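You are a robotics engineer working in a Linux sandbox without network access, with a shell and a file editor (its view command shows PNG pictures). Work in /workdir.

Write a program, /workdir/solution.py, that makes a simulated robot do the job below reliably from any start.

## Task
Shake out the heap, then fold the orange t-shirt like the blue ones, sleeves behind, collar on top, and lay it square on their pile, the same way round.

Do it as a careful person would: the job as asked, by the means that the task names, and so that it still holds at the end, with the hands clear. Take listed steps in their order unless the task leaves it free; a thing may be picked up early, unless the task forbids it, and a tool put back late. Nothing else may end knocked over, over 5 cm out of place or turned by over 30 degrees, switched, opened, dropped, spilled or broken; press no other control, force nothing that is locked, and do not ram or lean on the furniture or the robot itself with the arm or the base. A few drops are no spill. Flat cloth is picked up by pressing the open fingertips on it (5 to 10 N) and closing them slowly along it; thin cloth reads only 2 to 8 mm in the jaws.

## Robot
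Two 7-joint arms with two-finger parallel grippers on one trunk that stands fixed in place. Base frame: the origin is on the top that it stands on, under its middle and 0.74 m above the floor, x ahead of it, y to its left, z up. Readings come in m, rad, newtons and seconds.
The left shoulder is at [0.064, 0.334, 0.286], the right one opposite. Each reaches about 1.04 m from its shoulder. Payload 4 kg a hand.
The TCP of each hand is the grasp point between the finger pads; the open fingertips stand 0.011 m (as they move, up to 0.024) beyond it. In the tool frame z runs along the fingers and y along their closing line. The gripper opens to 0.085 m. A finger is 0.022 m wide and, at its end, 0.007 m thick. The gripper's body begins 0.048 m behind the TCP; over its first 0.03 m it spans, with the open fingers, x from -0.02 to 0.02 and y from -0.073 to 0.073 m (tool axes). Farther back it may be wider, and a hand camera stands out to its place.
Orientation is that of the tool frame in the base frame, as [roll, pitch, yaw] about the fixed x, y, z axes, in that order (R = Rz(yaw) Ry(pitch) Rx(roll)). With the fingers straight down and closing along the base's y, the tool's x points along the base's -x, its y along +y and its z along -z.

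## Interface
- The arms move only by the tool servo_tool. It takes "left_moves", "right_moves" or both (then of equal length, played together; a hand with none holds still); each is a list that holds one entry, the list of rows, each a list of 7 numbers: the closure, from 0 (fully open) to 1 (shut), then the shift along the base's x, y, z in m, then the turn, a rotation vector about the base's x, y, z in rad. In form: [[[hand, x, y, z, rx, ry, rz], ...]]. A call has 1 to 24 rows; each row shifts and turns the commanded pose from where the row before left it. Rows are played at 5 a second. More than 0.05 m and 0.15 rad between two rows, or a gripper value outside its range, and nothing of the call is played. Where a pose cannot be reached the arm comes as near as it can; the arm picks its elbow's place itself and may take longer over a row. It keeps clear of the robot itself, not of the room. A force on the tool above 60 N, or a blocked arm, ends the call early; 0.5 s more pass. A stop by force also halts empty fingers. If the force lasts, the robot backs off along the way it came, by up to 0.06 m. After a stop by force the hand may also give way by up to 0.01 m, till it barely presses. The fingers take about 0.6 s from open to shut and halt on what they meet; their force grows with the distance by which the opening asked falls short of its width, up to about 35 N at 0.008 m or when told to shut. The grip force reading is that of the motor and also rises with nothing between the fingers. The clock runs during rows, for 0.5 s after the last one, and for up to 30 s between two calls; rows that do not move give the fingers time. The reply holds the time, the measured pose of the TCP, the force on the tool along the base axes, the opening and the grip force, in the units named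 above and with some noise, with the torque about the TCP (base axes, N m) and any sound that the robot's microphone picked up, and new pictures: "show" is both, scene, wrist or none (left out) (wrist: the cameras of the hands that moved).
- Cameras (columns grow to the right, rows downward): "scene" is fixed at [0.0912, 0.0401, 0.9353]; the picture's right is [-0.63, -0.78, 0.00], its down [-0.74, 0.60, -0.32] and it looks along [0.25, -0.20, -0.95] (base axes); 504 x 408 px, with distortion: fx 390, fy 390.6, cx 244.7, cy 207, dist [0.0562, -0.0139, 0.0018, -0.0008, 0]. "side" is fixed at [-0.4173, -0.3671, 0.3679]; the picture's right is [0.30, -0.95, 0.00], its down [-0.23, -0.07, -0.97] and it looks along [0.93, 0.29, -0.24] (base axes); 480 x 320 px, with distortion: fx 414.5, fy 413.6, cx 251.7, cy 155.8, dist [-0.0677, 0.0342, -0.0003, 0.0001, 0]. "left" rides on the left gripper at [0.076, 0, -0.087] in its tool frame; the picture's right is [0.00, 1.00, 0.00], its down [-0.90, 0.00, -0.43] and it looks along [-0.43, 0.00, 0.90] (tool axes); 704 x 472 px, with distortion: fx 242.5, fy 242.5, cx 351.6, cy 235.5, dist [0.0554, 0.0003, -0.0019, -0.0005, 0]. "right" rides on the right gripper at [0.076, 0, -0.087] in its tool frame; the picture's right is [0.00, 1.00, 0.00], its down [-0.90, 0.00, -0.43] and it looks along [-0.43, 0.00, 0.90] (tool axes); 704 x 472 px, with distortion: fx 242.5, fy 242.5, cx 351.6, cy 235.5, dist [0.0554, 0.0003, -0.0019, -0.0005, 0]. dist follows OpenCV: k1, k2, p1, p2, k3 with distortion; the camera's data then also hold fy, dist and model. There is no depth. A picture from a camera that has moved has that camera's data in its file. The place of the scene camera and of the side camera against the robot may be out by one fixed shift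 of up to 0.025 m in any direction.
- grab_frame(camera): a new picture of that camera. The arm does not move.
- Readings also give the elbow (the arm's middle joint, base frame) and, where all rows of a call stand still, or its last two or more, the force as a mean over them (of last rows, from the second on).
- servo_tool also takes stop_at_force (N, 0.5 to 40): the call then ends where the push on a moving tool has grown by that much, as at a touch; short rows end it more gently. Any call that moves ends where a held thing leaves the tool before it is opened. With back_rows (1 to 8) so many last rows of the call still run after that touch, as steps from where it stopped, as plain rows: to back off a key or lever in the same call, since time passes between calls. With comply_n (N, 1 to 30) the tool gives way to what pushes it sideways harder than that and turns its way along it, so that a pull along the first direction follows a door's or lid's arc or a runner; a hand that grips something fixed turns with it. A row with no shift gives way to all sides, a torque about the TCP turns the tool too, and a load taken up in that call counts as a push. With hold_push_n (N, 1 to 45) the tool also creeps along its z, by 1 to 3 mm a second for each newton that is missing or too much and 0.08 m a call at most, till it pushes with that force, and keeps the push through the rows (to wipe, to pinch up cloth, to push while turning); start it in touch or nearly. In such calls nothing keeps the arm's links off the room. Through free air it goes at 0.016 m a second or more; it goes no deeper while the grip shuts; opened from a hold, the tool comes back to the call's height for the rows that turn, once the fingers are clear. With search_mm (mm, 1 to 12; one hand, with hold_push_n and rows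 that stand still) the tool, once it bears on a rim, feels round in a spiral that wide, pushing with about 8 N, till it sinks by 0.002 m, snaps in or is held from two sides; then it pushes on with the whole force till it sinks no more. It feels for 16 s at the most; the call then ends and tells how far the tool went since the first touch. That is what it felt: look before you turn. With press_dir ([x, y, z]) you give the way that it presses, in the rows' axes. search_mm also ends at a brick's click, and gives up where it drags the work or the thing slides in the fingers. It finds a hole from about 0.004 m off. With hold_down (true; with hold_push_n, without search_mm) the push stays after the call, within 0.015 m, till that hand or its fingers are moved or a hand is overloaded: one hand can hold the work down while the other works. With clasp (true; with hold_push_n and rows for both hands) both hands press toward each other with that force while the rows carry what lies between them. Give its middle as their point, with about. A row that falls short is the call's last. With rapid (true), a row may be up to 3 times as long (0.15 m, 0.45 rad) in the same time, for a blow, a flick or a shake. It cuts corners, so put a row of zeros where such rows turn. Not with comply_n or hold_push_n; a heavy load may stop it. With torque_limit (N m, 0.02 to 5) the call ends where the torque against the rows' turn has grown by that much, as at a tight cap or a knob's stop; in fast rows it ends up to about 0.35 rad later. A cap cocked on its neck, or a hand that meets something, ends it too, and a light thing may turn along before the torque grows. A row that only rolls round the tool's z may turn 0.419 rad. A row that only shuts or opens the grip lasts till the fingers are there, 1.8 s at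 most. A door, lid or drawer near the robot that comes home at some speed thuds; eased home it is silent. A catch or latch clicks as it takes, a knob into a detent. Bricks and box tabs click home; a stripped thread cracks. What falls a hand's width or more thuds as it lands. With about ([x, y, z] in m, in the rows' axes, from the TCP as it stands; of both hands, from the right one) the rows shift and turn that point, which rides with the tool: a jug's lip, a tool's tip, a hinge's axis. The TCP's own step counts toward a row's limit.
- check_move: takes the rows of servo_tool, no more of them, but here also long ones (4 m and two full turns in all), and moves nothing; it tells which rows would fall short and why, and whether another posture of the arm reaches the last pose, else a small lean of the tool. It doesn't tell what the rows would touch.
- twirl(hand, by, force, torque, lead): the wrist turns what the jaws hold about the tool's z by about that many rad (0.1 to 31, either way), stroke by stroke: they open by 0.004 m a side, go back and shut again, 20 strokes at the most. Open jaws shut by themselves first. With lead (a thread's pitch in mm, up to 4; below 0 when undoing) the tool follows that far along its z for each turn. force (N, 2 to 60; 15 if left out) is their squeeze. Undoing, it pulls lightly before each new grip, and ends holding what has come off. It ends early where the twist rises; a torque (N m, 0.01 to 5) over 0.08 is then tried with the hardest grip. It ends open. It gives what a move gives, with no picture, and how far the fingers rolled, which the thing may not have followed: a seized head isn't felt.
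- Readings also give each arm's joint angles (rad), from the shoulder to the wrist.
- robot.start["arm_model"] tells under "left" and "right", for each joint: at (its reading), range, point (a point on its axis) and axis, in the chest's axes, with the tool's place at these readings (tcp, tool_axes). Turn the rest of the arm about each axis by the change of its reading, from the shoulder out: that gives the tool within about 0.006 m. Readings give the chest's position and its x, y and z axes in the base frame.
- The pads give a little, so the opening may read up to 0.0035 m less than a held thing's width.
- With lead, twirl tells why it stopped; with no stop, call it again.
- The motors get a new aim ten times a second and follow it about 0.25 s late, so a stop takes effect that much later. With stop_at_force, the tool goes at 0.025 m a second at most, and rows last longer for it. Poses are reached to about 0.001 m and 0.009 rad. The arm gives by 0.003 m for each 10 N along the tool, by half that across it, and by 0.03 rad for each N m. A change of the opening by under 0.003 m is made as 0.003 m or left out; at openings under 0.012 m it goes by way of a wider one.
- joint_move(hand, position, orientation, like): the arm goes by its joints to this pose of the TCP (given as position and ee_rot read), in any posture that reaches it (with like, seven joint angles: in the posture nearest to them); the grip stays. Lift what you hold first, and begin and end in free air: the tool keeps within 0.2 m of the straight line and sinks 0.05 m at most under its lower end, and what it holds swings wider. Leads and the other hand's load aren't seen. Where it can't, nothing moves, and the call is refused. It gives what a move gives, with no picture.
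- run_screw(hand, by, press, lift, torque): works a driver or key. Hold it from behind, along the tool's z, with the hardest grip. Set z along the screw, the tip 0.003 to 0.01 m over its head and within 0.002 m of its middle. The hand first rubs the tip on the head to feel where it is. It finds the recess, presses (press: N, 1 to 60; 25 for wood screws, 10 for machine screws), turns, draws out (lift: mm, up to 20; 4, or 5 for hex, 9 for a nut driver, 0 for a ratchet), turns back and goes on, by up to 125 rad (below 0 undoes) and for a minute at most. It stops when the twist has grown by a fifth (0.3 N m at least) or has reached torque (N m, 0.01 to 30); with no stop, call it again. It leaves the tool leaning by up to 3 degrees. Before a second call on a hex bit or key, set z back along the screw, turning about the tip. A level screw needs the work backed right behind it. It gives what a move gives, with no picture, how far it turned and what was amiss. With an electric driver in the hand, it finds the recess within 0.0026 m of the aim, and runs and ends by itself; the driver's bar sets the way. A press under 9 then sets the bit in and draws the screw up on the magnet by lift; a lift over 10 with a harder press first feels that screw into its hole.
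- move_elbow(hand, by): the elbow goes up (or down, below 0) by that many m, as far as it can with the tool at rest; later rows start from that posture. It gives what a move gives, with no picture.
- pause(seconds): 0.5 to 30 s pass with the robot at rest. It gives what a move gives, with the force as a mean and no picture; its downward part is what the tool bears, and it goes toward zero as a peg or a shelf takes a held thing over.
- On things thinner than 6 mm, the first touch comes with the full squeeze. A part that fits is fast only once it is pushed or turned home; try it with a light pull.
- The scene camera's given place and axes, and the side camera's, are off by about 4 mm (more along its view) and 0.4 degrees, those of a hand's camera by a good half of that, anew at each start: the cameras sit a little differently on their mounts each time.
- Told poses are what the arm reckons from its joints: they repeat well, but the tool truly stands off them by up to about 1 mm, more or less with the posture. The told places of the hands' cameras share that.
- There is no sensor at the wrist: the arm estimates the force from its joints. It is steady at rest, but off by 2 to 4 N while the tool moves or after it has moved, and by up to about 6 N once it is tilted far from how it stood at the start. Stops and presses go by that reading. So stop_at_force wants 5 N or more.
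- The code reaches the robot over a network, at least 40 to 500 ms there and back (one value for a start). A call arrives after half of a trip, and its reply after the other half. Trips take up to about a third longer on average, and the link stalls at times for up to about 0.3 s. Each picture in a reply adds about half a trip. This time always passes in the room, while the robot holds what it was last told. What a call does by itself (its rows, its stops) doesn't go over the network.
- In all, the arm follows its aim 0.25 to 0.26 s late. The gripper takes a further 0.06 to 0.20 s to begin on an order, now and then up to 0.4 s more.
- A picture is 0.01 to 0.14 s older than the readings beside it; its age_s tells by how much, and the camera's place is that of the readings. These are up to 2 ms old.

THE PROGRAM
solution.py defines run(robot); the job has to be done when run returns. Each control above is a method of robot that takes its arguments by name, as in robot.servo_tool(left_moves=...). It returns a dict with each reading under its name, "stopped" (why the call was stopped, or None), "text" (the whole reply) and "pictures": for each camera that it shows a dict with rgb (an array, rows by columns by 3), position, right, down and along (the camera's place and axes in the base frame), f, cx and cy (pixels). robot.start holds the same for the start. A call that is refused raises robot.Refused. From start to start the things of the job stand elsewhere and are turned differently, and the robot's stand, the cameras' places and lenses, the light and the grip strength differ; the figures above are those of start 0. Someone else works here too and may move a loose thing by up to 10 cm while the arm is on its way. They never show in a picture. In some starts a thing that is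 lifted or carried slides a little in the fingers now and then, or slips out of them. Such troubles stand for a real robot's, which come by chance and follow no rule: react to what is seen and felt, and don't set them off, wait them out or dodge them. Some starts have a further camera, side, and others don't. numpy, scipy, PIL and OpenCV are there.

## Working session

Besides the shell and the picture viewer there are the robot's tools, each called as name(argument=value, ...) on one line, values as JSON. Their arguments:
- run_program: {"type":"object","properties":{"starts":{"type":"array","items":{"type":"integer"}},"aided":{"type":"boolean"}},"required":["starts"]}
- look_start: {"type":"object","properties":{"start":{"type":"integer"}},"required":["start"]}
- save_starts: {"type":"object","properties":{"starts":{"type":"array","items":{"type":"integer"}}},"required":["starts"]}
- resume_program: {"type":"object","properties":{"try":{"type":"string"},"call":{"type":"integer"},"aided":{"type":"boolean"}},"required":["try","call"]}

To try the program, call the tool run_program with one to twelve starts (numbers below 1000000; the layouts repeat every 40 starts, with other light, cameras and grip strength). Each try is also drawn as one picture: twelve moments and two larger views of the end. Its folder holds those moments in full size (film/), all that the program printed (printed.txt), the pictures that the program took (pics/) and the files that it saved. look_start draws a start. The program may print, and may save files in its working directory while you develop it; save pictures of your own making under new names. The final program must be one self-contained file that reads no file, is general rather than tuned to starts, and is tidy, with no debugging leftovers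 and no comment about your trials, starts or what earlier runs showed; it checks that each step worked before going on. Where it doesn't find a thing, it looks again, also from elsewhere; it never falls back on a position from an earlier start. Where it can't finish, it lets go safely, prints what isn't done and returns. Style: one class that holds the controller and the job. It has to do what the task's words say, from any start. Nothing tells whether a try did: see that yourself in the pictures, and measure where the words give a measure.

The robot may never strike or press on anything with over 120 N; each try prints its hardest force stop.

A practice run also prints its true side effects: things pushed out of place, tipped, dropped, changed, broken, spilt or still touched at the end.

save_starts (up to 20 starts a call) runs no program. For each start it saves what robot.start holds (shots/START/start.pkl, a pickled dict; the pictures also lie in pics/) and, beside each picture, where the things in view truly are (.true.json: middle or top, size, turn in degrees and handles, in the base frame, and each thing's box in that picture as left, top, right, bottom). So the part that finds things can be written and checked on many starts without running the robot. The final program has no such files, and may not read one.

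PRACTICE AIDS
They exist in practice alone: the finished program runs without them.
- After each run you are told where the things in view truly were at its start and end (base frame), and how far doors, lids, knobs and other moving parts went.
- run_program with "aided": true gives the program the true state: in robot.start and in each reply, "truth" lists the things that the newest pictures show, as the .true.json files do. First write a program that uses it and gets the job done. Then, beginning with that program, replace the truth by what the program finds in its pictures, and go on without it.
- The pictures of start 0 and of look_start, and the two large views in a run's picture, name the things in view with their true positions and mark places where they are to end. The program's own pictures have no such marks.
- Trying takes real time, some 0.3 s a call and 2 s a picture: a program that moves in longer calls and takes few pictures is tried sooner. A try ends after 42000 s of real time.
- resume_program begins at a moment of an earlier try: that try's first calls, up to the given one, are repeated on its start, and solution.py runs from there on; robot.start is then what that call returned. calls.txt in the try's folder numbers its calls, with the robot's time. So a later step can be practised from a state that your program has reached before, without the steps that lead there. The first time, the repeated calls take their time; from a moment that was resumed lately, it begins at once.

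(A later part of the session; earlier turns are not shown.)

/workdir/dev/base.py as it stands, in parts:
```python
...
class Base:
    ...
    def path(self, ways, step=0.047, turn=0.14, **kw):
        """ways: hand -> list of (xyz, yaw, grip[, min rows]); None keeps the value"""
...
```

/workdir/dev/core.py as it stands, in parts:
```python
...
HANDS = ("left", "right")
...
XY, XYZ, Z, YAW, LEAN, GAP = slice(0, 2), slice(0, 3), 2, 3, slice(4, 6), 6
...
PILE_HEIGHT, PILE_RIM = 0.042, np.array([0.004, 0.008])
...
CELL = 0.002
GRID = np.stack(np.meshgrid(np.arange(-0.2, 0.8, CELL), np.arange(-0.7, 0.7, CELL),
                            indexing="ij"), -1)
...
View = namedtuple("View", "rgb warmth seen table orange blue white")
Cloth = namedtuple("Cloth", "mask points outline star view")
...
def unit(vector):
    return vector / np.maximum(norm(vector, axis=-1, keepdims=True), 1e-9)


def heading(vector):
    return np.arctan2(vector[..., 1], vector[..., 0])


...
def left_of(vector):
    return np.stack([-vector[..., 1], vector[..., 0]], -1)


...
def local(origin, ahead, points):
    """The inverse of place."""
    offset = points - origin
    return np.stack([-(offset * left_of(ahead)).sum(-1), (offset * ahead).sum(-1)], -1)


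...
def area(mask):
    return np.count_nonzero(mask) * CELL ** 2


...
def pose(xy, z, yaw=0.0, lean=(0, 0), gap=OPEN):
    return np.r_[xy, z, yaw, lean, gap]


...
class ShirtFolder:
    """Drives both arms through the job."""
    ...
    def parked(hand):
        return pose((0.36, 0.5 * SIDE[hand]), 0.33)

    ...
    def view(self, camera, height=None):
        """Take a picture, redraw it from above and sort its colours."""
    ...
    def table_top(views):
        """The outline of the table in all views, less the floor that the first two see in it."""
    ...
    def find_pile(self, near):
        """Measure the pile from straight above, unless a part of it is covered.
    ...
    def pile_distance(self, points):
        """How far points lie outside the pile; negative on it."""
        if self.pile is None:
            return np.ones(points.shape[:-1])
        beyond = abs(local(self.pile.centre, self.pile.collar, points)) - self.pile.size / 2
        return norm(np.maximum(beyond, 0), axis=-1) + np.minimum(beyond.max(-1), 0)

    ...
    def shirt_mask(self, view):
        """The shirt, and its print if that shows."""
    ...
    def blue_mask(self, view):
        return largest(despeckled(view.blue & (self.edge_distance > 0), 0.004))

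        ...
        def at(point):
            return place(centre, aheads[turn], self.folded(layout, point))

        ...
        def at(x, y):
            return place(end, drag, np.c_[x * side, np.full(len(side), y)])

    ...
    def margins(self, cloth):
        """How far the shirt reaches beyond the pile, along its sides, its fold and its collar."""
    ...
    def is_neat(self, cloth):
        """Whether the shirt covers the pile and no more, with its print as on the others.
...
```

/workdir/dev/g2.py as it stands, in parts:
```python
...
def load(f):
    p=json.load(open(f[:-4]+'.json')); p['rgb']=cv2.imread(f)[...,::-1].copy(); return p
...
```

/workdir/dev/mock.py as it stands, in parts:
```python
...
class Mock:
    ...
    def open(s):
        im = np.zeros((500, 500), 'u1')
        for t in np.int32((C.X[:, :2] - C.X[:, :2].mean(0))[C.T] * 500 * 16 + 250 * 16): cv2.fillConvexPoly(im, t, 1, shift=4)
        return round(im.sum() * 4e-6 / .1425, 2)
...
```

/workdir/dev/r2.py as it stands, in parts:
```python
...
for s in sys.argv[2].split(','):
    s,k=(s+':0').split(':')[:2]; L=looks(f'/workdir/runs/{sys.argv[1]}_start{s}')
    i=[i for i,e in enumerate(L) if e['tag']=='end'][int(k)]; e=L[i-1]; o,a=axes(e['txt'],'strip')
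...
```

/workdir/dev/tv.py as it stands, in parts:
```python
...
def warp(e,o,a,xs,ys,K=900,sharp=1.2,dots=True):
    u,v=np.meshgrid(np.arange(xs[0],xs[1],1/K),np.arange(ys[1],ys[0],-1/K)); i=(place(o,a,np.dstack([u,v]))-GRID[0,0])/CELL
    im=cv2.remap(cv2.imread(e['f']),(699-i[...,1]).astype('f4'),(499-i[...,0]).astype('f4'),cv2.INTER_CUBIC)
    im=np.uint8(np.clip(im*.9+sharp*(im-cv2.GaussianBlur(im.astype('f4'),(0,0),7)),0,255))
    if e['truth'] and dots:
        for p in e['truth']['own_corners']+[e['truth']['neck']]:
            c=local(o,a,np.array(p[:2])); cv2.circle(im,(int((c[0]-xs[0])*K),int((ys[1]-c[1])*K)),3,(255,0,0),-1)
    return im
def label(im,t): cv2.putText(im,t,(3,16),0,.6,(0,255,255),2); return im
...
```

```bash
cd /workdir; ls runs/016_start6000 | head; ls runs/016_start6000/pics | wc -l; ls runs/016_start6000/pics | head -8; head -30 runs/016_start6000/calls.txt | cut -c1-200; cat dev/ds.py dev/m2.py dev/o2.py; ls -la --time-style=full-iso runs/016_start60*/calls.txt
```

```text
calls.txt
film
film.png
pics
printed.txt
solution.py
206
000_left.json
000_left.png
000_right.json
000_right.png
000_scene.json
000_scene.png
000_side.json
000_side.png
1 3.9 s joint_move
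2 10.0 s servo_tool
3 10.7 s servo_tool
4 10.8 s grab_frame
5 11.0 s grab_frame
6 13.4 s servo_tool
7 13.4 s grab_frame
8 18.8 s servo_tool
9 19.5 s servo_tool
10 19.6 s grab_frame
11 22.5 s servo_tool
12 25.4 s joint_move
13 28.7 s joint_move
14 29.5 s servo_tool
15 29.5 s grab_frame
16 36.7 s servo_tool
17 38.7 s joint_move
18 39.6 s servo_tool
19 39.7 s grab_frame
20 40.8 s servo_tool
21 43.2 s servo_tool
22 45.1 s servo_tool
23 50.2 s servo_tool
24 52.8 s servo_tool
25 57.1 s servo_tool
26 59.7 s servo_tool
27 64.4 s servo_tool
28 68.3 s joint_move
29 69.0 s servo_tool
30 69.1 s grab_frame
"""Replay of saved pictures through the present code."""
import sys,glob,re,pickle,json,os; sys.path.insert(0,'/workdir/dev')
from core import *; from mont import mont; from g2 import load, proj
class R:
    def grab_frame(s,camera): return {'pictures':{camera:s.pic}}
_r=R(); _r.start=pickle.load(open('/workdir/shots/32/start.pkl','rb')); F=ShirtFolder(_r)
def px(p): i=(np.asarray(p)-GRID[0,0])/CELL; return (int(699-i[1]),int(499-i[0]))
def frames(d):
    H=[h for h in pickle.load(open(d+'/hist.pkl','rb')) if h[0] not in ('fit_fold','overhang')]; fs=[f for f in sorted(glob.glob(d+'/pics/*.png')) if '/000_' not in f]
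    G=[]; last={}
    for i,(k,kw,r) in enumerate(H):
        last={**last,**r}
        if k=='grab_frame': G.append((i+1,kw['camera'],last))
    log=open(d+'/log.txt').read(); looks={int(m[1]):m[2] for m in re.finditer(r'#(\d+)\] looked (\w+)',log)}
    m=re.search(r'pile \[ ?(\S+) +(\S+) *\] (\S+) \[(\S+) +(\S+) *\]',log); v=[float(x) for x in m.groups()]
    F.pile=Pile(np.array(v[:2]),towards(np.radians(v[2])),np.array(v[3:])); F.edge_distance=np.load(d+'/edge.npy').astype(float); F.tint={}
    out=[]
    for (n,c,r),f in zip(G,fs):
        assert c in f,(c,f)
        out.append(dict(n=n,cam=c,r=r,f=f,tag=looks.get(n),truth=next((t for t in r.get('truth') or [] if 'orange' in t['name']),None),all=r.get('truth')))
    for e in out[:3]: see(e,0.)
    return out
def see(e,height=None):
    _r.pic=load(e['f']); F.reading=e['r']; F.at={h:F.measured(h) for h in HANDS}; return F.view(e['cam'],height)
def cloth(v):
    mask,star=F.shirt_mask(v); return Cloth(mask,GRID[mask],GRID[mask&~ndimage.binary_erosion(mask)],star,v)
"""m2.py run starts: end pictures from the hand camera, in the pile's axes, large"""
from ds import *
run=sys.argv[1]; T=[]
for s in sys.argv[2].split(','):
    d=f'/workdir/runs/{run}_start{s}'; fr=frames(d); log=open(d+'/log.txt').read()
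    for m in re.finditer(r'#(\d+)\] looked end',log):
        n=int(m[1])
        v=[float(x) for x in re.findall(r'pile \[ ?(\S+) +(\S+) *\] (\S+) \[(\S+) +(\S+) *\]',log[:m.start()])[-1]]
        F.pile=pile=Pile(np.array(v[:2]),towards(np.radians(v[2])),np.array(v[3:]))
        for e in fr:
            if e['n']==n:
                pic=load(e['f'])
                u,vv=np.meshgrid(np.linspace(-.15,.15,450),np.linspace(.15,-.15,450)); Q=place(pile.centre,pile.collar,np.dstack([u,vv]))
                uv=np.asarray(proj(pic,np.dstack([Q,np.full(u.shape,.054)]).reshape(-1,3)),'f4').T.copy()
                im=cv2.remap(pic['rgb'],uv[:,0].reshape(u.shape).copy(),uv[:,1].reshape(u.shape).copy(),cv2.INTER_CUBIC)[...,::-1].copy()
                t=max((t for t in e['all'] or [] if 'blue' in t['name']),key=lambda t:t['centre'][2],default=None)
                C=place(np.array(t['centre'][:2]),towards(np.radians(t['yaw']+90)),np.array([(-1,-1),(1,-1),(1,1),(-1,1)])*(.0945,.1145)) if t else place(pile.centre,pile.collar,np.array([(-1,-1),(1,-1),(1,1),(-1,1)])*(.0945,.1145))
                c=local(pile.centre,pile.collar,C); cv2.polylines(im,[np.int32(np.c_[225+1500*c[:,0],225-1500*c[:,1]])],True,(255,255,255),1)
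                st=re.search(r'STACK (\w+)',log[m.start():]); cv2.putText(im,s+' '+(st[1] if st else ''),(3,16),0,.6,(0,255,255),2); T.append(im)
cv2.imwrite('/workdir/v/a.png',mont(T,4,1))
"""o2.py run: strips just before the stack, in their own axes, with the pinches"""
from ds import *
run=sys.argv[1]; T=[]
for d in sorted(glob.glob(f'/workdir/runs/{run}_start*')):
    fr=frames(d); log=open(d+'/log.txt').read()
    for m in re.finditer(r'#(\d+)\] looked side(?:(?!looked).)*?strip \[ ?(\S+) +(\S+) *\] (\S+)(?:(?!looked).)*?pinched l (\[.*?\]).*? r (\[.*?\])',log,re.S):
        e=[e for e in fr if e['n']==int(m[1])][0]; hem=np.array([float(m[2]),float(m[3])]); ah=towards(np.radians(float(m[4])))
        K=1250; pic=load(e['f']); u,v=np.meshgrid(np.linspace(-.128,.128,320),np.linspace(.46,-.03,612)); Q=place(hem,ah,np.dstack([u,v]))
        uv=np.asarray(proj(pic,np.dstack([Q,np.full(u.shape,.012)]).reshape(-1,3)),'f4').T.copy()
        im=cv2.remap(pic['rgb'],uv[:,0].reshape(u.shape).copy(),uv[:,1].reshape(u.shape).copy(),cv2.INTER_CUBIC)[...,::-1].copy()
        im=np.uint8(np.clip(im*.85+1.5*(im-cv2.GaussianBlur(im.astype('f4'),(0,0),7)),0,255))
        f=lambda p:(int(160+K*local(hem,ah,np.array(p[:2]))[0]),int((.46-local(hem,ah,np.array(p[:2]))[1])*K))
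        if e['truth']:
            for p in e['truth']['own_corners']+[e['truth']['neck']]: cv2.circle(im,f(p),4,(255,0,0),-1)
        for k in (5,6): cv2.drawMarker(im,f(eval(m[k])),(0,0,255),0,14,2)
        cv2.putText(im,d[-4:],(3,16),0,.6,(0,255,255),2); T.append(im)
cv2.imwrite('/workdir/v/a.png',mont(T,6,1))
-rw-r--r-- 1 agent agent 11765 1970-01-01 00:00:00.000000000 +0000 runs/016_start6000/calls.txt
-rw-r--r-- 1 agent agent 18991 1970-01-01 00:00:00.000000000 +0000 runs/016_start6001/calls.txt
-rw-r--r-- 1 agent agent 14366 1970-01-01 00:00:00.000000000 +0000 runs/016_start6002/calls.txt
-rw-r--r-- 1 agent agent 18549 1970-01-01 00:00:00.000000000 +0000 runs/016_start6003/calls.txt
-rw-r--r-- 1 agent agent 15410 1970-01-01 00:00:00.000000000 +0000 runs/016_start6004/calls.txt
-rw-r--r-- 1 agent agent 19371 1970-01-01 00:00:00.000000000 +0000 runs/016_start6005/calls.txt
-rw-r--r-- 1 agent agent 17192 1970-01-01 00:00:00.000000000 +0000 runs/016_start6006/calls.txt
-rw-r--r-- 1 agent agent 15733 1970-01-01 00:00:00.000000000 +0000 runs/016_start6007/calls.txt
-rw-r--r-- 1 agent agent  7176 1970-01-01 00:00:00.000000000 +0000 runs/016_start6008/calls.txt
-rw-r--r-- 1 agent agent  5488 1970-01-01 00:00:00.000000000 +0000 runs/016_start6009/calls.txt
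-rw-r--r-- 1 agent agent  4669 1970-01-01 00:00:00.000000000 +0000 runs/016_start6010/calls.txt
-rw-r--r-- 1 agent agent  3992 1970-01-01 00:00:00.000000000 +0000 runs/016_start6011/calls.txt
```

```bash
cd /workdir/dev; cat g2.py | head -30; cat mont.py; cat ../runs/016_start6000/pics/005*.json; ls ../runs/016_start6000/pics | sed -n 9,30p | tr '\n' ' '; ls ../runs/016_start6000/film
```

```text
import sys,glob,json,pickle; sys.path.insert(0,'/workdir/dev')
from core import *; from mont import mont
def proj(pic,P):
    r=P-np.array(pic['position']); x,y,d=(r@np.array(pic[a]) for a in('right','down','along')); ok=d>.02; x=x/np.maximum(d,.02); y=y/np.maximum(d,.02)
    k1,k2,p1,p2,k3=pic['dist']; r2=np.minimum(x*x+y*y,4); s=1+r2*(k1+r2*(k2+r2*k3))
    u=(x*s+2*p1*x*y+p2*(r2+2*x*x))*pic['f']+pic['cx']; v=(y*s+2*p2*x*y+p1*(r2+2*y*y))*pic['fy']+pic['cy']
    return np.where(ok&(r2<4),u,-9),v
def top(pic,z=0):
    u,v=proj(pic,np.dstack([GRID,np.full(GRID.shape[:2],z)])); return cv2.remap(pic['rgb'],u.astype('f4'),v.astype('f4'),1)
def load(f):
    p=json.load(open(f[:-4]+'.json')); p['rgb']=cv2.imread(f)[...,::-1].copy(); return p
if __name__=='__main__':
    T=[]
    for s in (13,32,0,1,3,6,12,20,29,39):
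        fs=[f for f in sorted(glob.glob(f'/workdir/runs/009_start{s}/pics/*.png')) if not '/000_' in f][:3]
        ims=[top(load(f)).astype('f4') for f in fs[:2]]; w=[(i.sum(-1,keepdims=True)>120)+1e-3 for i in ims]
        im=((ims[0]*w[0]+ims[1]*w[1])/(w[0]+w[1])).astype('u1')[::-1,::-1,::-1].copy()
        e=np.load(f'/workdir/runs/009_start{s}/edge.npy')[::-1,::-1]; im[abs(e)<.0021]=(0,0,255)
        for x in np.arange(0,.8,.1):
            for y in np.arange(-.6,.7,.1): cv2.circle(im,(int(699-(y+.7)/CELL),int(499-(x+.2)/CELL)),2,(255,255,255),-1)
        cv2.putText(im,str(s),(5,30),0,1,(0,255,255),2); T.append(im)
    cv2.imwrite('/workdir/v/a.png',mont(T,3,.9))
import cv2,numpy as np,sys
def mont(files,cols,scale=1,labels=None):
    ims=[]
    for i,f in enumerate(files):
        im=cv2.imread(f) if isinstance(f,str) else f.copy()
        if im is None: im=np.zeros_like(ims[0]); 
        else:
            if scale!=1: im=cv2.resize(im,None,fx=scale,fy=scale,interpolation=cv2.INTER_AREA if scale<1 else cv2.INTER_CUBIC)
        if labels: cv2.putText(im,str(labels[i]),(3,16),0,0.55,(0,255,255),2)
        ims.append(im)
    h=max(i.shape[0] for i in ims);w=max(i.shape[1] for i in ims)
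    rows=(len(ims)+cols-1)//cols
    out=np.zeros((rows*h,cols*w,3),np.uint8)
    for i,im in enumerate(ims):
        out[i//cols*h:i//cols*h+im.shape[0],i%cols*w:i%cols*w+im.shape[1]]=im
    return out
{"position": [0.4557, 0.2799, 0.5264], "right": [0.0025, -1.0, -0.0038], "down": [-0.9025, -0.0039, 0.4305], "along": [-0.4305, 0.0023, -0.9025], "f": 242.5, "cx": 351.6, "cy": 235.5, "fy": 242.5, "dist": [0.0554, 0.0003, -0.0019, -0.0005, 0], "model": "radial", "age_s": 0.023}005_left.json 005_left.png 006_right.json 006_right.png 008_scene.json 008_scene.png 012_left.json 012_left.png 018_right.json 018_right.png 023_left.json 023_left.png 038_right.json 038_right.png 043_left.json 043_left.png 058_left.json 058_left.png 063_left.json 063_left.png 080_right.json 080_right.png 00_0s.png
01_43s.png
02_86s.png
03_116s.png
04_167s.png
05_239s.png
06_339s.png
07_479s.png
08_662s.png
09_777s.png
10_934s.png
11_1069s.png
```

```bash
cd /workdir/dev; cat > cr.py <<'EOF'
"""cr.py run [starts]: rebuild the looks of a clean run from its pictures"""
import sys,glob,re,pickle,json,os; sys.path.insert(0,'/workdir/dev')
from core import *; from g2 import load
class R:
    class Refused(Exception): pass
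    def grab_frame(s,camera): return {'pictures':{camera:s.pic}}
def hand_pose(p):
    r,d,a=(np.array(p[k]) for k in('right','down','along')); x=-.9025*d-.4305*a; z=-.4305*d+.9025*a
    tcp=np.array(p['position'])-.076*x+.087*z; up=-unit(z); lean=unit(up[XY])*np.arccos(np.clip(up[Z],-1,1))
    return pose(tcp[XY],tcp[Z],heading(Rotation.from_rotvec(np.r_[-left_of(lean),0]).apply(x)),lean)
_s={}
def rebuild(d):
    r=R(); r.start=pickle.load(open('/workdir/shots/32/start.pkl','rb'))
    if _s: ShirtFolder.folded_shapes=lambda s:_s['s']
    F=ShirtFolder(r); _s['s']=F.shapes
    calls=[l.split() for l in open(d+'/calls.txt')]; G=[(int(c[0]),float(c[1])) for c in calls if c[3]=='grab_frame']
    fs=sorted([f for f in glob.glob(d+'/pics/*.png') if '/000_' not in f],key=lambda f:int(os.path.basename(f).split('_')[0])); assert len(fs)==len(G)
    P=[dict(n=n,t=t,raw=f,cam=f.split('_')[-1][:-4],z=json.load(open(f[:-4]+'.json'))['position'][2]) for (n,t),f in zip(G,fs)]
    def aim(e):
        r.pic=load(e['raw']); F.at={h:F.parked(h) for h in HANDS}
        if e['cam'] in HANDS: F.at[e['cam']]=e['pose']=hand_pose(r.pic)
    views=[]
    for e in P[:3]: aim(e); views.append(F.view(e['cam'],0.)); e['tag']='survey'
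    top=F.table_top(views); F.edge_distance=CELL*(ndimage.distance_transform_edt(top)-ndimage.distance_transform_edt(~top))
    o=d.replace('/runs/','/v/c'); os.makedirs(o,exist_ok=True); landed=False
    for i,e in enumerate(P):
        if i<3: continue
        aim(e); z=e['z']; pair=any(abs(k['n']-e['n'])==1 and k['cam']!=e['cam'] for k in P[i-1:i+2])
        near=lambda h:min(abs(z-h+k*.05) for k in range(4))
        if z<.165: e['tag']='over'
        elif z<.27: e['tag']='hover'
        elif pair: e['tag']='landed'; landed=True
        elif near(.48)<near(.55):
            e['tag']='pile'; v=F.view(e['cam'],PILE_HEIGHT-.006); b=F.blue_mask(v); it=iter([e['cam']])
            if area(b)>.003:
                F.hold_camera_over=lambda *a,**k:e['cam']; e['ok']=F.find_pile(GRID[b].mean(0))
        else:
            e['tag']='end' if landed else 'look'; v=F.view(e['cam'],PILE_HEIGHT+.012 if landed else None); landed=False
            m,s=F.shirt_mask(v); e['f']=f"{o}/{e['n']:03d}.png"; cv2.imwrite(e['f'],v.rgb[::-1,::-1,::-1])
            e['bits']={k:np.packbits(a) for k,a in dict(mask=m,star=s,seen=v.seen,table=v.table,orange=v.orange,blue=v.blue,white=v.white).items()}; e['warmth']=v.warmth.astype('f2')
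        e['pile']=F.pile; e['truth']=None
    pickle.dump((P,F.edge_distance.astype('f2')),open(o+'/P.pkl','wb'))
def restore(run,s):
    P,E=pickle.load(open(f'/workdir/v/c{run}_start{s}/P.pkl','rb')); r=R(); r.start=pickle.load(open('/workdir/shots/32/start.pkl','rb'))
    if _s: ShirtFolder.folded_shapes=lambda s:_s['s']
    F=ShirtFolder(r); _s['s']=F.shapes; F.edge_distance=E.astype(float); return F,P
def cl(F,e):
    b={k:np.unpackbits(a).reshape(GRID.shape[:2])>0 for k,a in e['bits'].items()}; m=b['mask']; F.pile=e['pile']; F.reading={**F.reading,'t':e['t']}
    v=View(np.ascontiguousarray(cv2.imread(e['f'])[::-1,::-1,::-1]),e['warmth'].astype(float),b['seen'],b['table'],b['orange'],b['blue'],b['white'])
    return Cloth(m,GRID[m],GRID[m&~ndimage.binary_erosion(m)],b['star'],v)
if __name__=='__main__':
    for s in sys.argv[2].split(','): rebuild(f'/workdir/runs/{sys.argv[1]}_start{s}')
EOF
(python3 cr.py 016 6000,6001,6002,6003,6010,6011 &  python3 cr.py 016 6004,6005,6006,6007,6008,6009; wait) 2>&1 | tail; cat > c1.py <<'EOF'
"""all ends of a clean run"""
from cr import *; from tv import warp,label,out
T=[]
for d in sorted(glob.glob(f'/workdir/v/c{sys.argv[1]}_start*')):
    s=d[-4:]; F,P=restore(sys.argv[1],s)
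    print(s,''.join({'survey':'S','over':'o','hover':'.','landed':'l','pile':'P','look':'L','end':'E'}[e['tag']] for e in P))
    for e in P:
        if e['tag']!='end': continue
        c=cl(F,e); p=e['pile']; B=warp(e,p.centre,p.collar,(-.14,.14),(-.14,.15),1050,dots=False); ok=F.is_neat(c)
        w,h=p.size/2; cv2.rectangle(B,(int((.14-w)*1050),int((.15-h)*1050)),(int((.14+w)*1050),int((.15+h)*1050)),(255,255,255),1)
        T.append(label(B,f"{s} t{e['t']:.0f} {ok}"))
        print('   ',int(e['t']),ok,*[np.int_(1000*m) for m in F.margins(c)],'over',F.pile_distance(c.outline).max().round(3),'star',round(area(c.star),4),c.star.any() and local(p.centre,p.collar,GRID[c.star].mean(0)).round(3),p.size.round(3))
out(T,6)
EOF
python3 c1.py 016
```

```text
6000 SSSPL.L.L.L.L..L.L..L..L.L..L..L..L..ooooL..LL..ooooLP..llllELL.L.L..L..L..L..ooooL..L..ooooLP..llE
    683 False [-1 -2 -3 -2  0  0  0] [14 20 30 29 25 28 -8] [-15 -11  -8  -6  -7] [24 22] over 0.03 star 0.0041 [-0.012 -0.02 ] [0.192 0.229]
    1068 True [-8 -7 -6 -5 -2 -2 -3] [ 8  8  7  7 10 11 -8] [3 4 5 5 5] [14  0] over 0.014 star 0.0043 [-0.005 -0.043] [0.192 0.23 ]
6001 SSSPL.L..L..L..L..L.L..L..L.L..L..L..L..ooooL..L..ooLP..llllELL.LL.L.L..L..L..L..L..ooooL..L..ooLP..llllllELL.LL.LL.L..L..L..L..L..L..L.L..L..L
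    735 False [ -9  -9 -10 -10 -11 -14  -5] [-10  -1  -2  -2  -3  -4  -7] [ 0  0  0  0 -7] [-13 -18] over 0.001 star 0.0043 [ 0.013 -0.054] [0.192 0.231]
    1256 False [-26 -24 -23 -19 -16 -14 -12] [ 4  4  4  5 14 12  0] [ 7  2 -2  0  0] [-22 -14] over 0.015 star 0.0041 [ 0.014 -0.062] [0.194 0.23 ]
6002 SSSPL.L.L.L..L..L..LL..L..L..L..L..L..L..L.L.L..L..L..L..ooL..ooLP..llllELL.LL.L..L..L..L..ooL..ooLP..llllE
    947 False [ -9 -13 -15 -19 -21 -21 -19] [-4 -4 -4 -6 -8 -8 -8] [-12 -10 -10 -10 -10] [-3  4] over 0.004 star 0.0037 [ 0.001 -0.047] [0.192 0.232]
    1311 True [ -7  -5  -7  -7 -11 -17 -19] [3 1 1 3 5 5 5] [-12  -8  -6 -10 -14] [6 6] over 0.006 star 0.0039 [ 0.002 -0.043] [0.192 0.232]
6003 SSSPL.L.L.L..L..L..L..L..L..L..LL.L..L..L.L..L..L..L.L..LL.L.L..L..L..LL..LL..ooooLL..L..ooLP.oL.L..L.L..L..L..L..L..L
6004 SSSPL.L.L..L..L..L..L..ooooL..LL..ooLPL.L..LL.L.L.L..L..L..L..ooL..L..ooLP..llllllELL.L.L..LL.L..L..L..L..ooL..LL..ooooLP..llllE
    1023 False [22 19 17 15 14 14 13] [-11  -5  -3  -1   0   5   2] [-17 -14 -12 -12 -12] [ 6 10] over 0.023 star 0.0036 [-0.025 -0.029] [0.189 0.232]
    1532 False [12 10  9 10 10  9  8] [-11  -8  -6  -4  -4  -5 -22] [ 4  6  8 10 11] [  0 -16] over 0.013 star 0.004 [-0.027 -0.055] [0.189 0.231]
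6005 SSSPL.L.L..L..L..L..ooooL..ooLP..llELL.L.L..L..L..L..L.L..L..L.L..L..L..L..ooooL..ooLP..llELL.LL.L..L..L.L..L..L..L.L.L..L..L..L..L..ooL..ooooLP..llE
    396 False [ -6  -7  -9  -9 -10 -10 -11] [-8 -8 -7 -4 -2  0  0] [-27 -24 -24 -24 -25] [10  4] over 0.011 star 0.0051 [-0.001 -0.042] [0.191 0.229]
    1076 False [-23 -24 -25 -28 -26 -22 -22] [-11  -6  -1   2   5   5   4] [-23 -17 -15 -14 -11] [-4 -5] over 0.006 star 0.0045 [-0.01  -0.059] [0.191 0.229]
    1773 True [-9 -9 -8 -6  0 -3 -5] [ 2  3  4  5  7  6 -1] [-18 -19 -19 -14 -14] [18 13] over 0.019 star 0.0052 [-0.01  -0.033] [0.191 0.229]
6006 SSSPL.L..L..L..L.oL..L..ooooL..L..ooLP..llllllELL.LL.L..L.L..L..L..L..ooooL..LL..ooLP..llllllELL.L.L.L..L..LL.L..L..LL..L..LL.L..L.L
    545 False [12 12 11 12 18 16 11] [ 4 13 16 17 18 20 17] [-12 -11 -10 -10 -12] [9 8] over 0.02 star 0.0044 [ 0.001 -0.029] [0.185 0.225]
    1111 False [-59 -44 -35 -24 -13  -3   4] [-93 -47  21  32  28  23  17] [-75 -31 -39 -49 -60] [19 50] over 0.05 star 0.0043 [ 0.035 -0.   ] [0.186 0.224]
6007 SSSPL.L..L..L..L..LLL..L..L..ooooL..L..ooooLP..llllllELL.L..L..L.L..L..L..L..ooooL..L..ooooLP..llllELL.L.L..L..L..L..ooooL..L..ooooLP..llE
    548 False [21 30 23 17 15 10  2] [ 3  6  9 12 18 15  9] [-21 -22 -18 -13 -10] [ 1 -2] over 0.03 star 0.0032 [-0.001 -0.042] [0.193 0.231]
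    1017 False [5 6 4 5 6 3 0] [-19 -18 -15 -11  -8  -8 -11] [-13  -9  -6  -6  -5] [13 13] over 0.014 star 0.0039 [-0.019 -0.037] [0.193 0.231]
    1395 True [-8 -6 -4 -1  0 -1 -5] [-3 -3 -2 -1  1  3 -6] [ 0  0 -2 -1 -2] [ 3 -7] over 0.004 star 0.0036 [ 0.002 -0.047] [0.193 0.231]
6008 SSSPL.L.L.L..L..L..L..L..L..L..L..ooooL..L..ooooL.oLP..llllE
    729 True [7 6 6 6 7 8 7] [ 3  4  4  3  2  0 -4] [ 0  1  2  0 -4] [ -9 -16] over 0.009 star 0.003 [ 0.001 -0.056] [0.191 0.231]
6009 SSSPL.L..L..L..L..L..L..L..ooooL..L..ooooLP..llllE
    521 True [0 6 8 8 4 0 0] [-7 -6 -4 -2 -1 -1 -3] [-11 -11 -10  -8  -8] [0 0] over 0.01 star 0.0047 [ 0.007 -0.043] [0.194 0.234]
6010 SSSPL.L.L..L.L..L..L..L..ooooL..ooLP..llllE
    497 True [ 1  0 -3 -1 -1 -2  1] [-2  0 -1 -3 -2 -2 -1] [-5 -3 -3 -5 -7] [3 0] over 0.003 star 0.0048 [-0.006 -0.049] [0.189 0.229]
6011 SSSPL.L..L..L..L..ooL..LL..ooooLP..llllE
    394 True [ 6  4  1  0  1  0 -4] [ 3  3  2  2  1 -2 -7] [-6 -3 -2 -2 -5] [-7 -1] over 0.007 star 0.004 [ 0.005 -0.048] [0.191 0.23 ]
```

View /workdir/v/a.png

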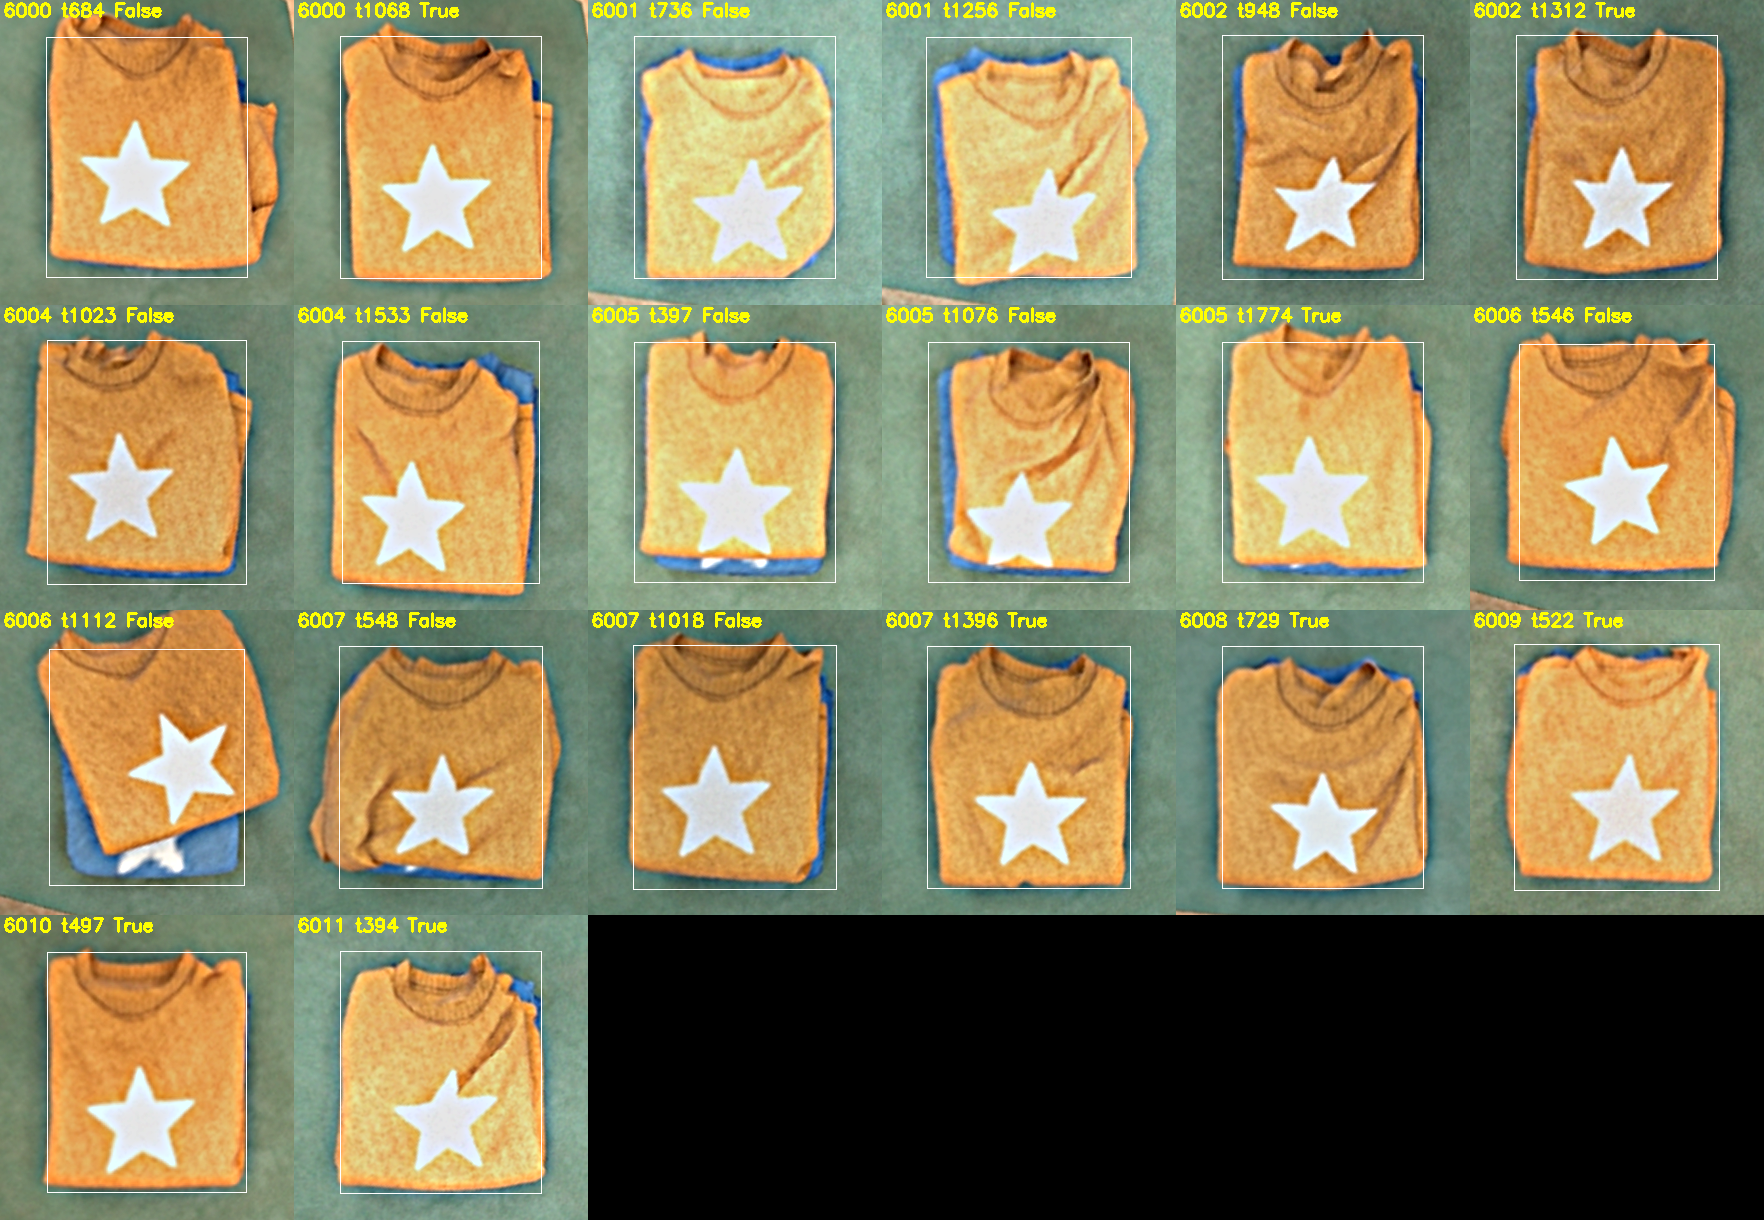

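```bash
cd /workdir/dev; cat > c2.py <<'EOF'
"""c2.py run start [t0 t1]: all looks of a clean run, with the pinch places that followed"""
from cr import *; from tv import warp,label,out
T=[]
for spec in sys.argv[2].split(','):
  s,t0,t1=(spec.split(':')+['0','9999'])[:3] if ':' not in spec else spec.split(':')
  F,P=restore(sys.argv[1],s); K=430
  for i,e in enumerate(P):
    if 'f' not in e or not float(t0)<=e['t']<=float(t1): continue
    if i+1<len(P) and P[i+1]['tag']=='look' and e['tag']=='look' and P[i+1]['t']-e['t']<14: continue
    c=cl(F,e); o=np.array([.27,0.]) if e['pile'].centre[1]<.2 else np.array([.3,.1]); a=np.array([1.,0]); im=warp(e,o,a,(-.4,.4),(-.3,.33),K,dots=False)
    for k in itertools.takewhile(lambda k:k['tag']=='hover',P[i+1:]):
        u=local(o,a,k['pose'][XY]); cv2.circle(im,(int((u[0]+.4)*K),int((.33-u[1])*K)),5,(0,0,255) if k['cam']=='left' else (255,0,0),2)
    T.append(label(im,f"{s} {e['t']:.0f} {area(c.mask):.3f}"))
out(T,5)
EOF
python3 c2.py 016 6003
```

```text
(no output)
```

View /workdir/v/a.png

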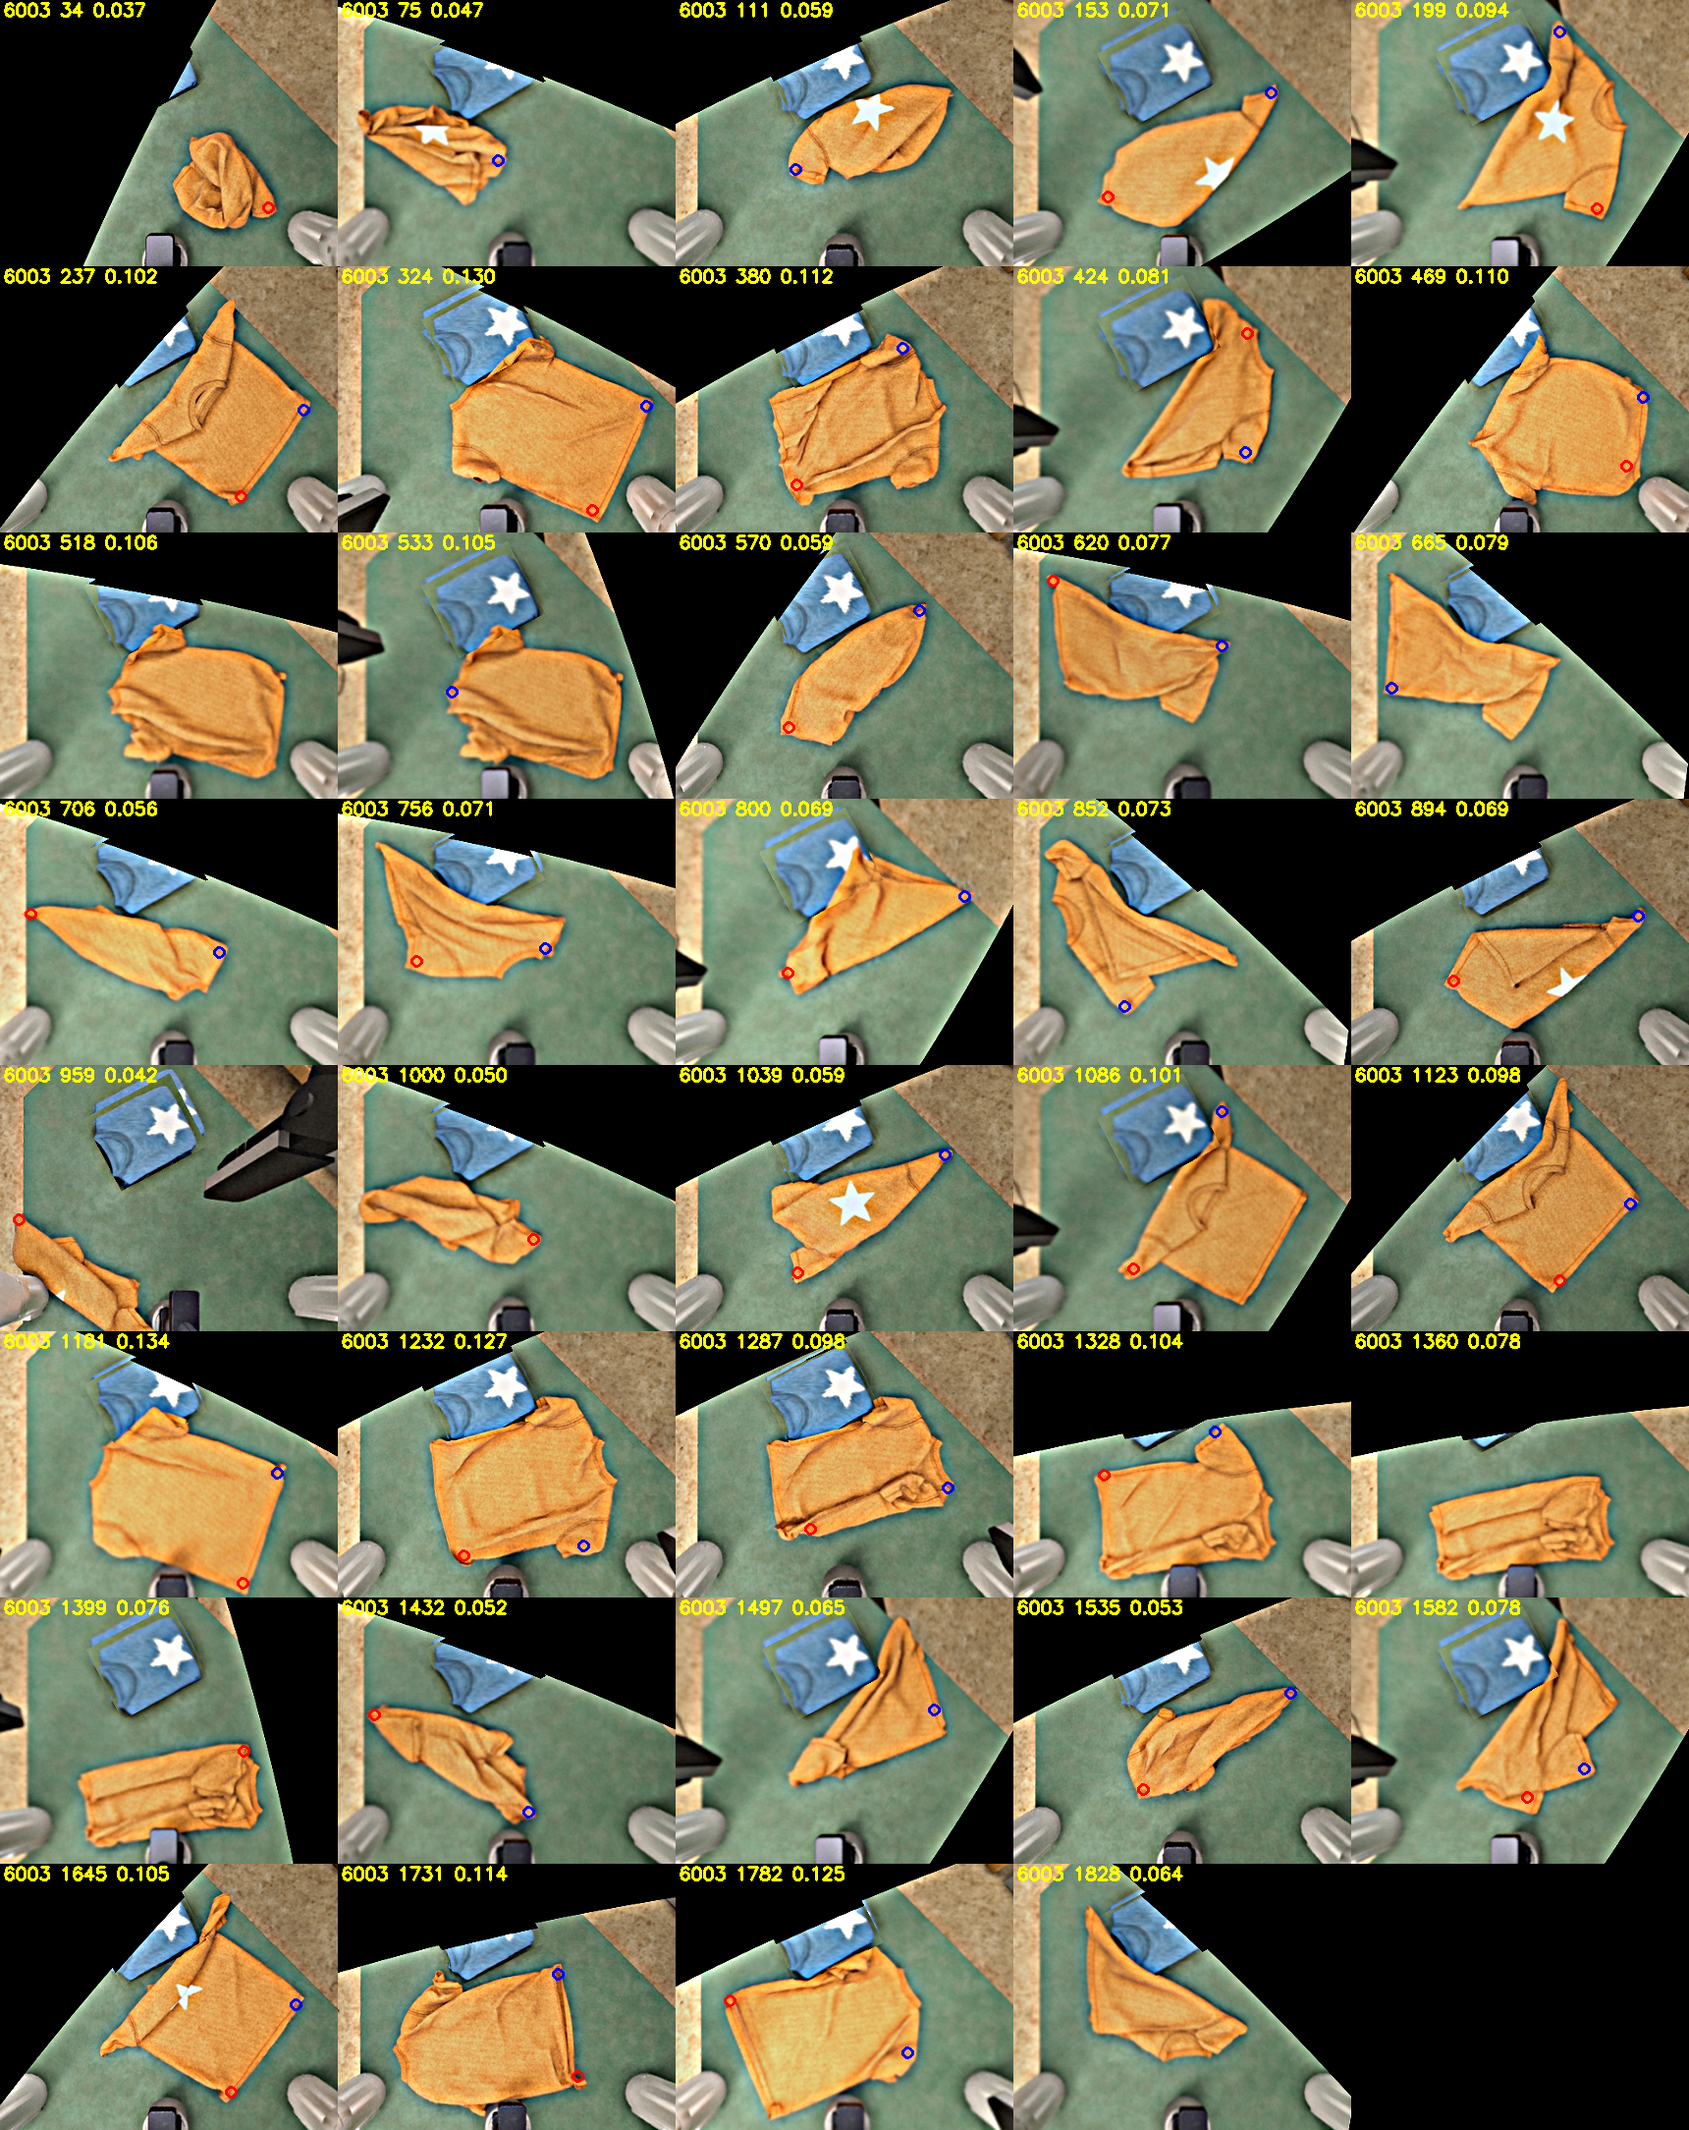

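```bash
cd /workdir/dev; awk '$2>1355 && $2<1402' ../runs/016_start6003/calls.txt | tr '\n' ';'; echo; awk '$2>236 && $2<326' ../runs/016_start6003/calls.txt | tr '\n' ';'; echo; awk '$2>893 && $2<960' ../runs/016_start6003/calls.txt | tr '\n' ';'; python3 c2.py 016 6001
```

```text
588 1356.2 s joint_move;589 1359.3 s joint_move;590 1360.2 s servo_tool;591 1360.5 s grab_frame;592 1364.1 s servo_tool;593 1366.6 s joint_move;594 1367.5 s servo_tool;595 1367.8 s grab_frame;596 1376.0 s servo_tool;597 1377.0 s servo_tool;598 1378.9 s servo_tool;599 1379.2 s grab_frame;600 1379.8 s grab_frame;601 1383.2 s servo_tool;602 1385.4 s servo_tool;603 1391.9 s servo_tool;604 1397.7 s joint_move;605 1398.7 s servo_tool;606 1398.9 s grab_frame;
100 236.6 s servo_tool;101 236.8 s grab_frame;102 271.9 s servo_tool;103 276.2 s joint_move;104 279.2 s joint_move;105 281.1 s servo_tool;106 281.4 s grab_frame;107 282.0 s grab_frame;108 283.5 s servo_tool;109 286.4 s servo_tool;110 287.4 s servo_tool;111 289.5 s servo_tool;112 294.9 s servo_tool;113 295.8 s servo_tool;114 296.8 s servo_tool;115 297.7 s servo_tool;116 298.7 s servo_tool;117 302.2 s servo_tool;118 307.3 s servo_tool;119 310.3 s servo_tool;120 314.4 s servo_tool;121 318.3 s joint_move;122 322.9 s joint_move;123 323.9 s servo_tool;124 324.1 s grab_frame;
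380 893.6 s servo_tool;381 893.9 s grab_frame;382 899.0 s servo_tool;383 901.8 s joint_move;384 903.1 s servo_tool;385 903.4 s grab_frame;386 904.0 s grab_frame;387 905.5 s servo_tool;388 908.0 s servo_tool;389 910.2 s servo_tool;390 914.5 s servo_tool;391 916.0 s move_elbow;392 916.9 s servo_tool;393 917.9 s servo_tool;394 918.9 s servo_tool;395 920.2 s servo_tool;396 925.0 s servo_tool;397 927.4 s servo_tool;398 929.0 s servo_tool;399 930.8 s move_elbow;400 931.8 s servo_tool;401 932.9 s servo_tool;402 934.2 s servo_tool;403 935.6 s servo_tool;404 939.8 s servo_tool;405 946.7 s joint_move;406 947.6 s servo_tool;407 947.9 s grab_frame;408 952.7 s servo_tool;409 954.9 s joint_move;410 957.9 s joint_move;411 958.9 s servo_tool;412 959.1 s grab_frame;
```

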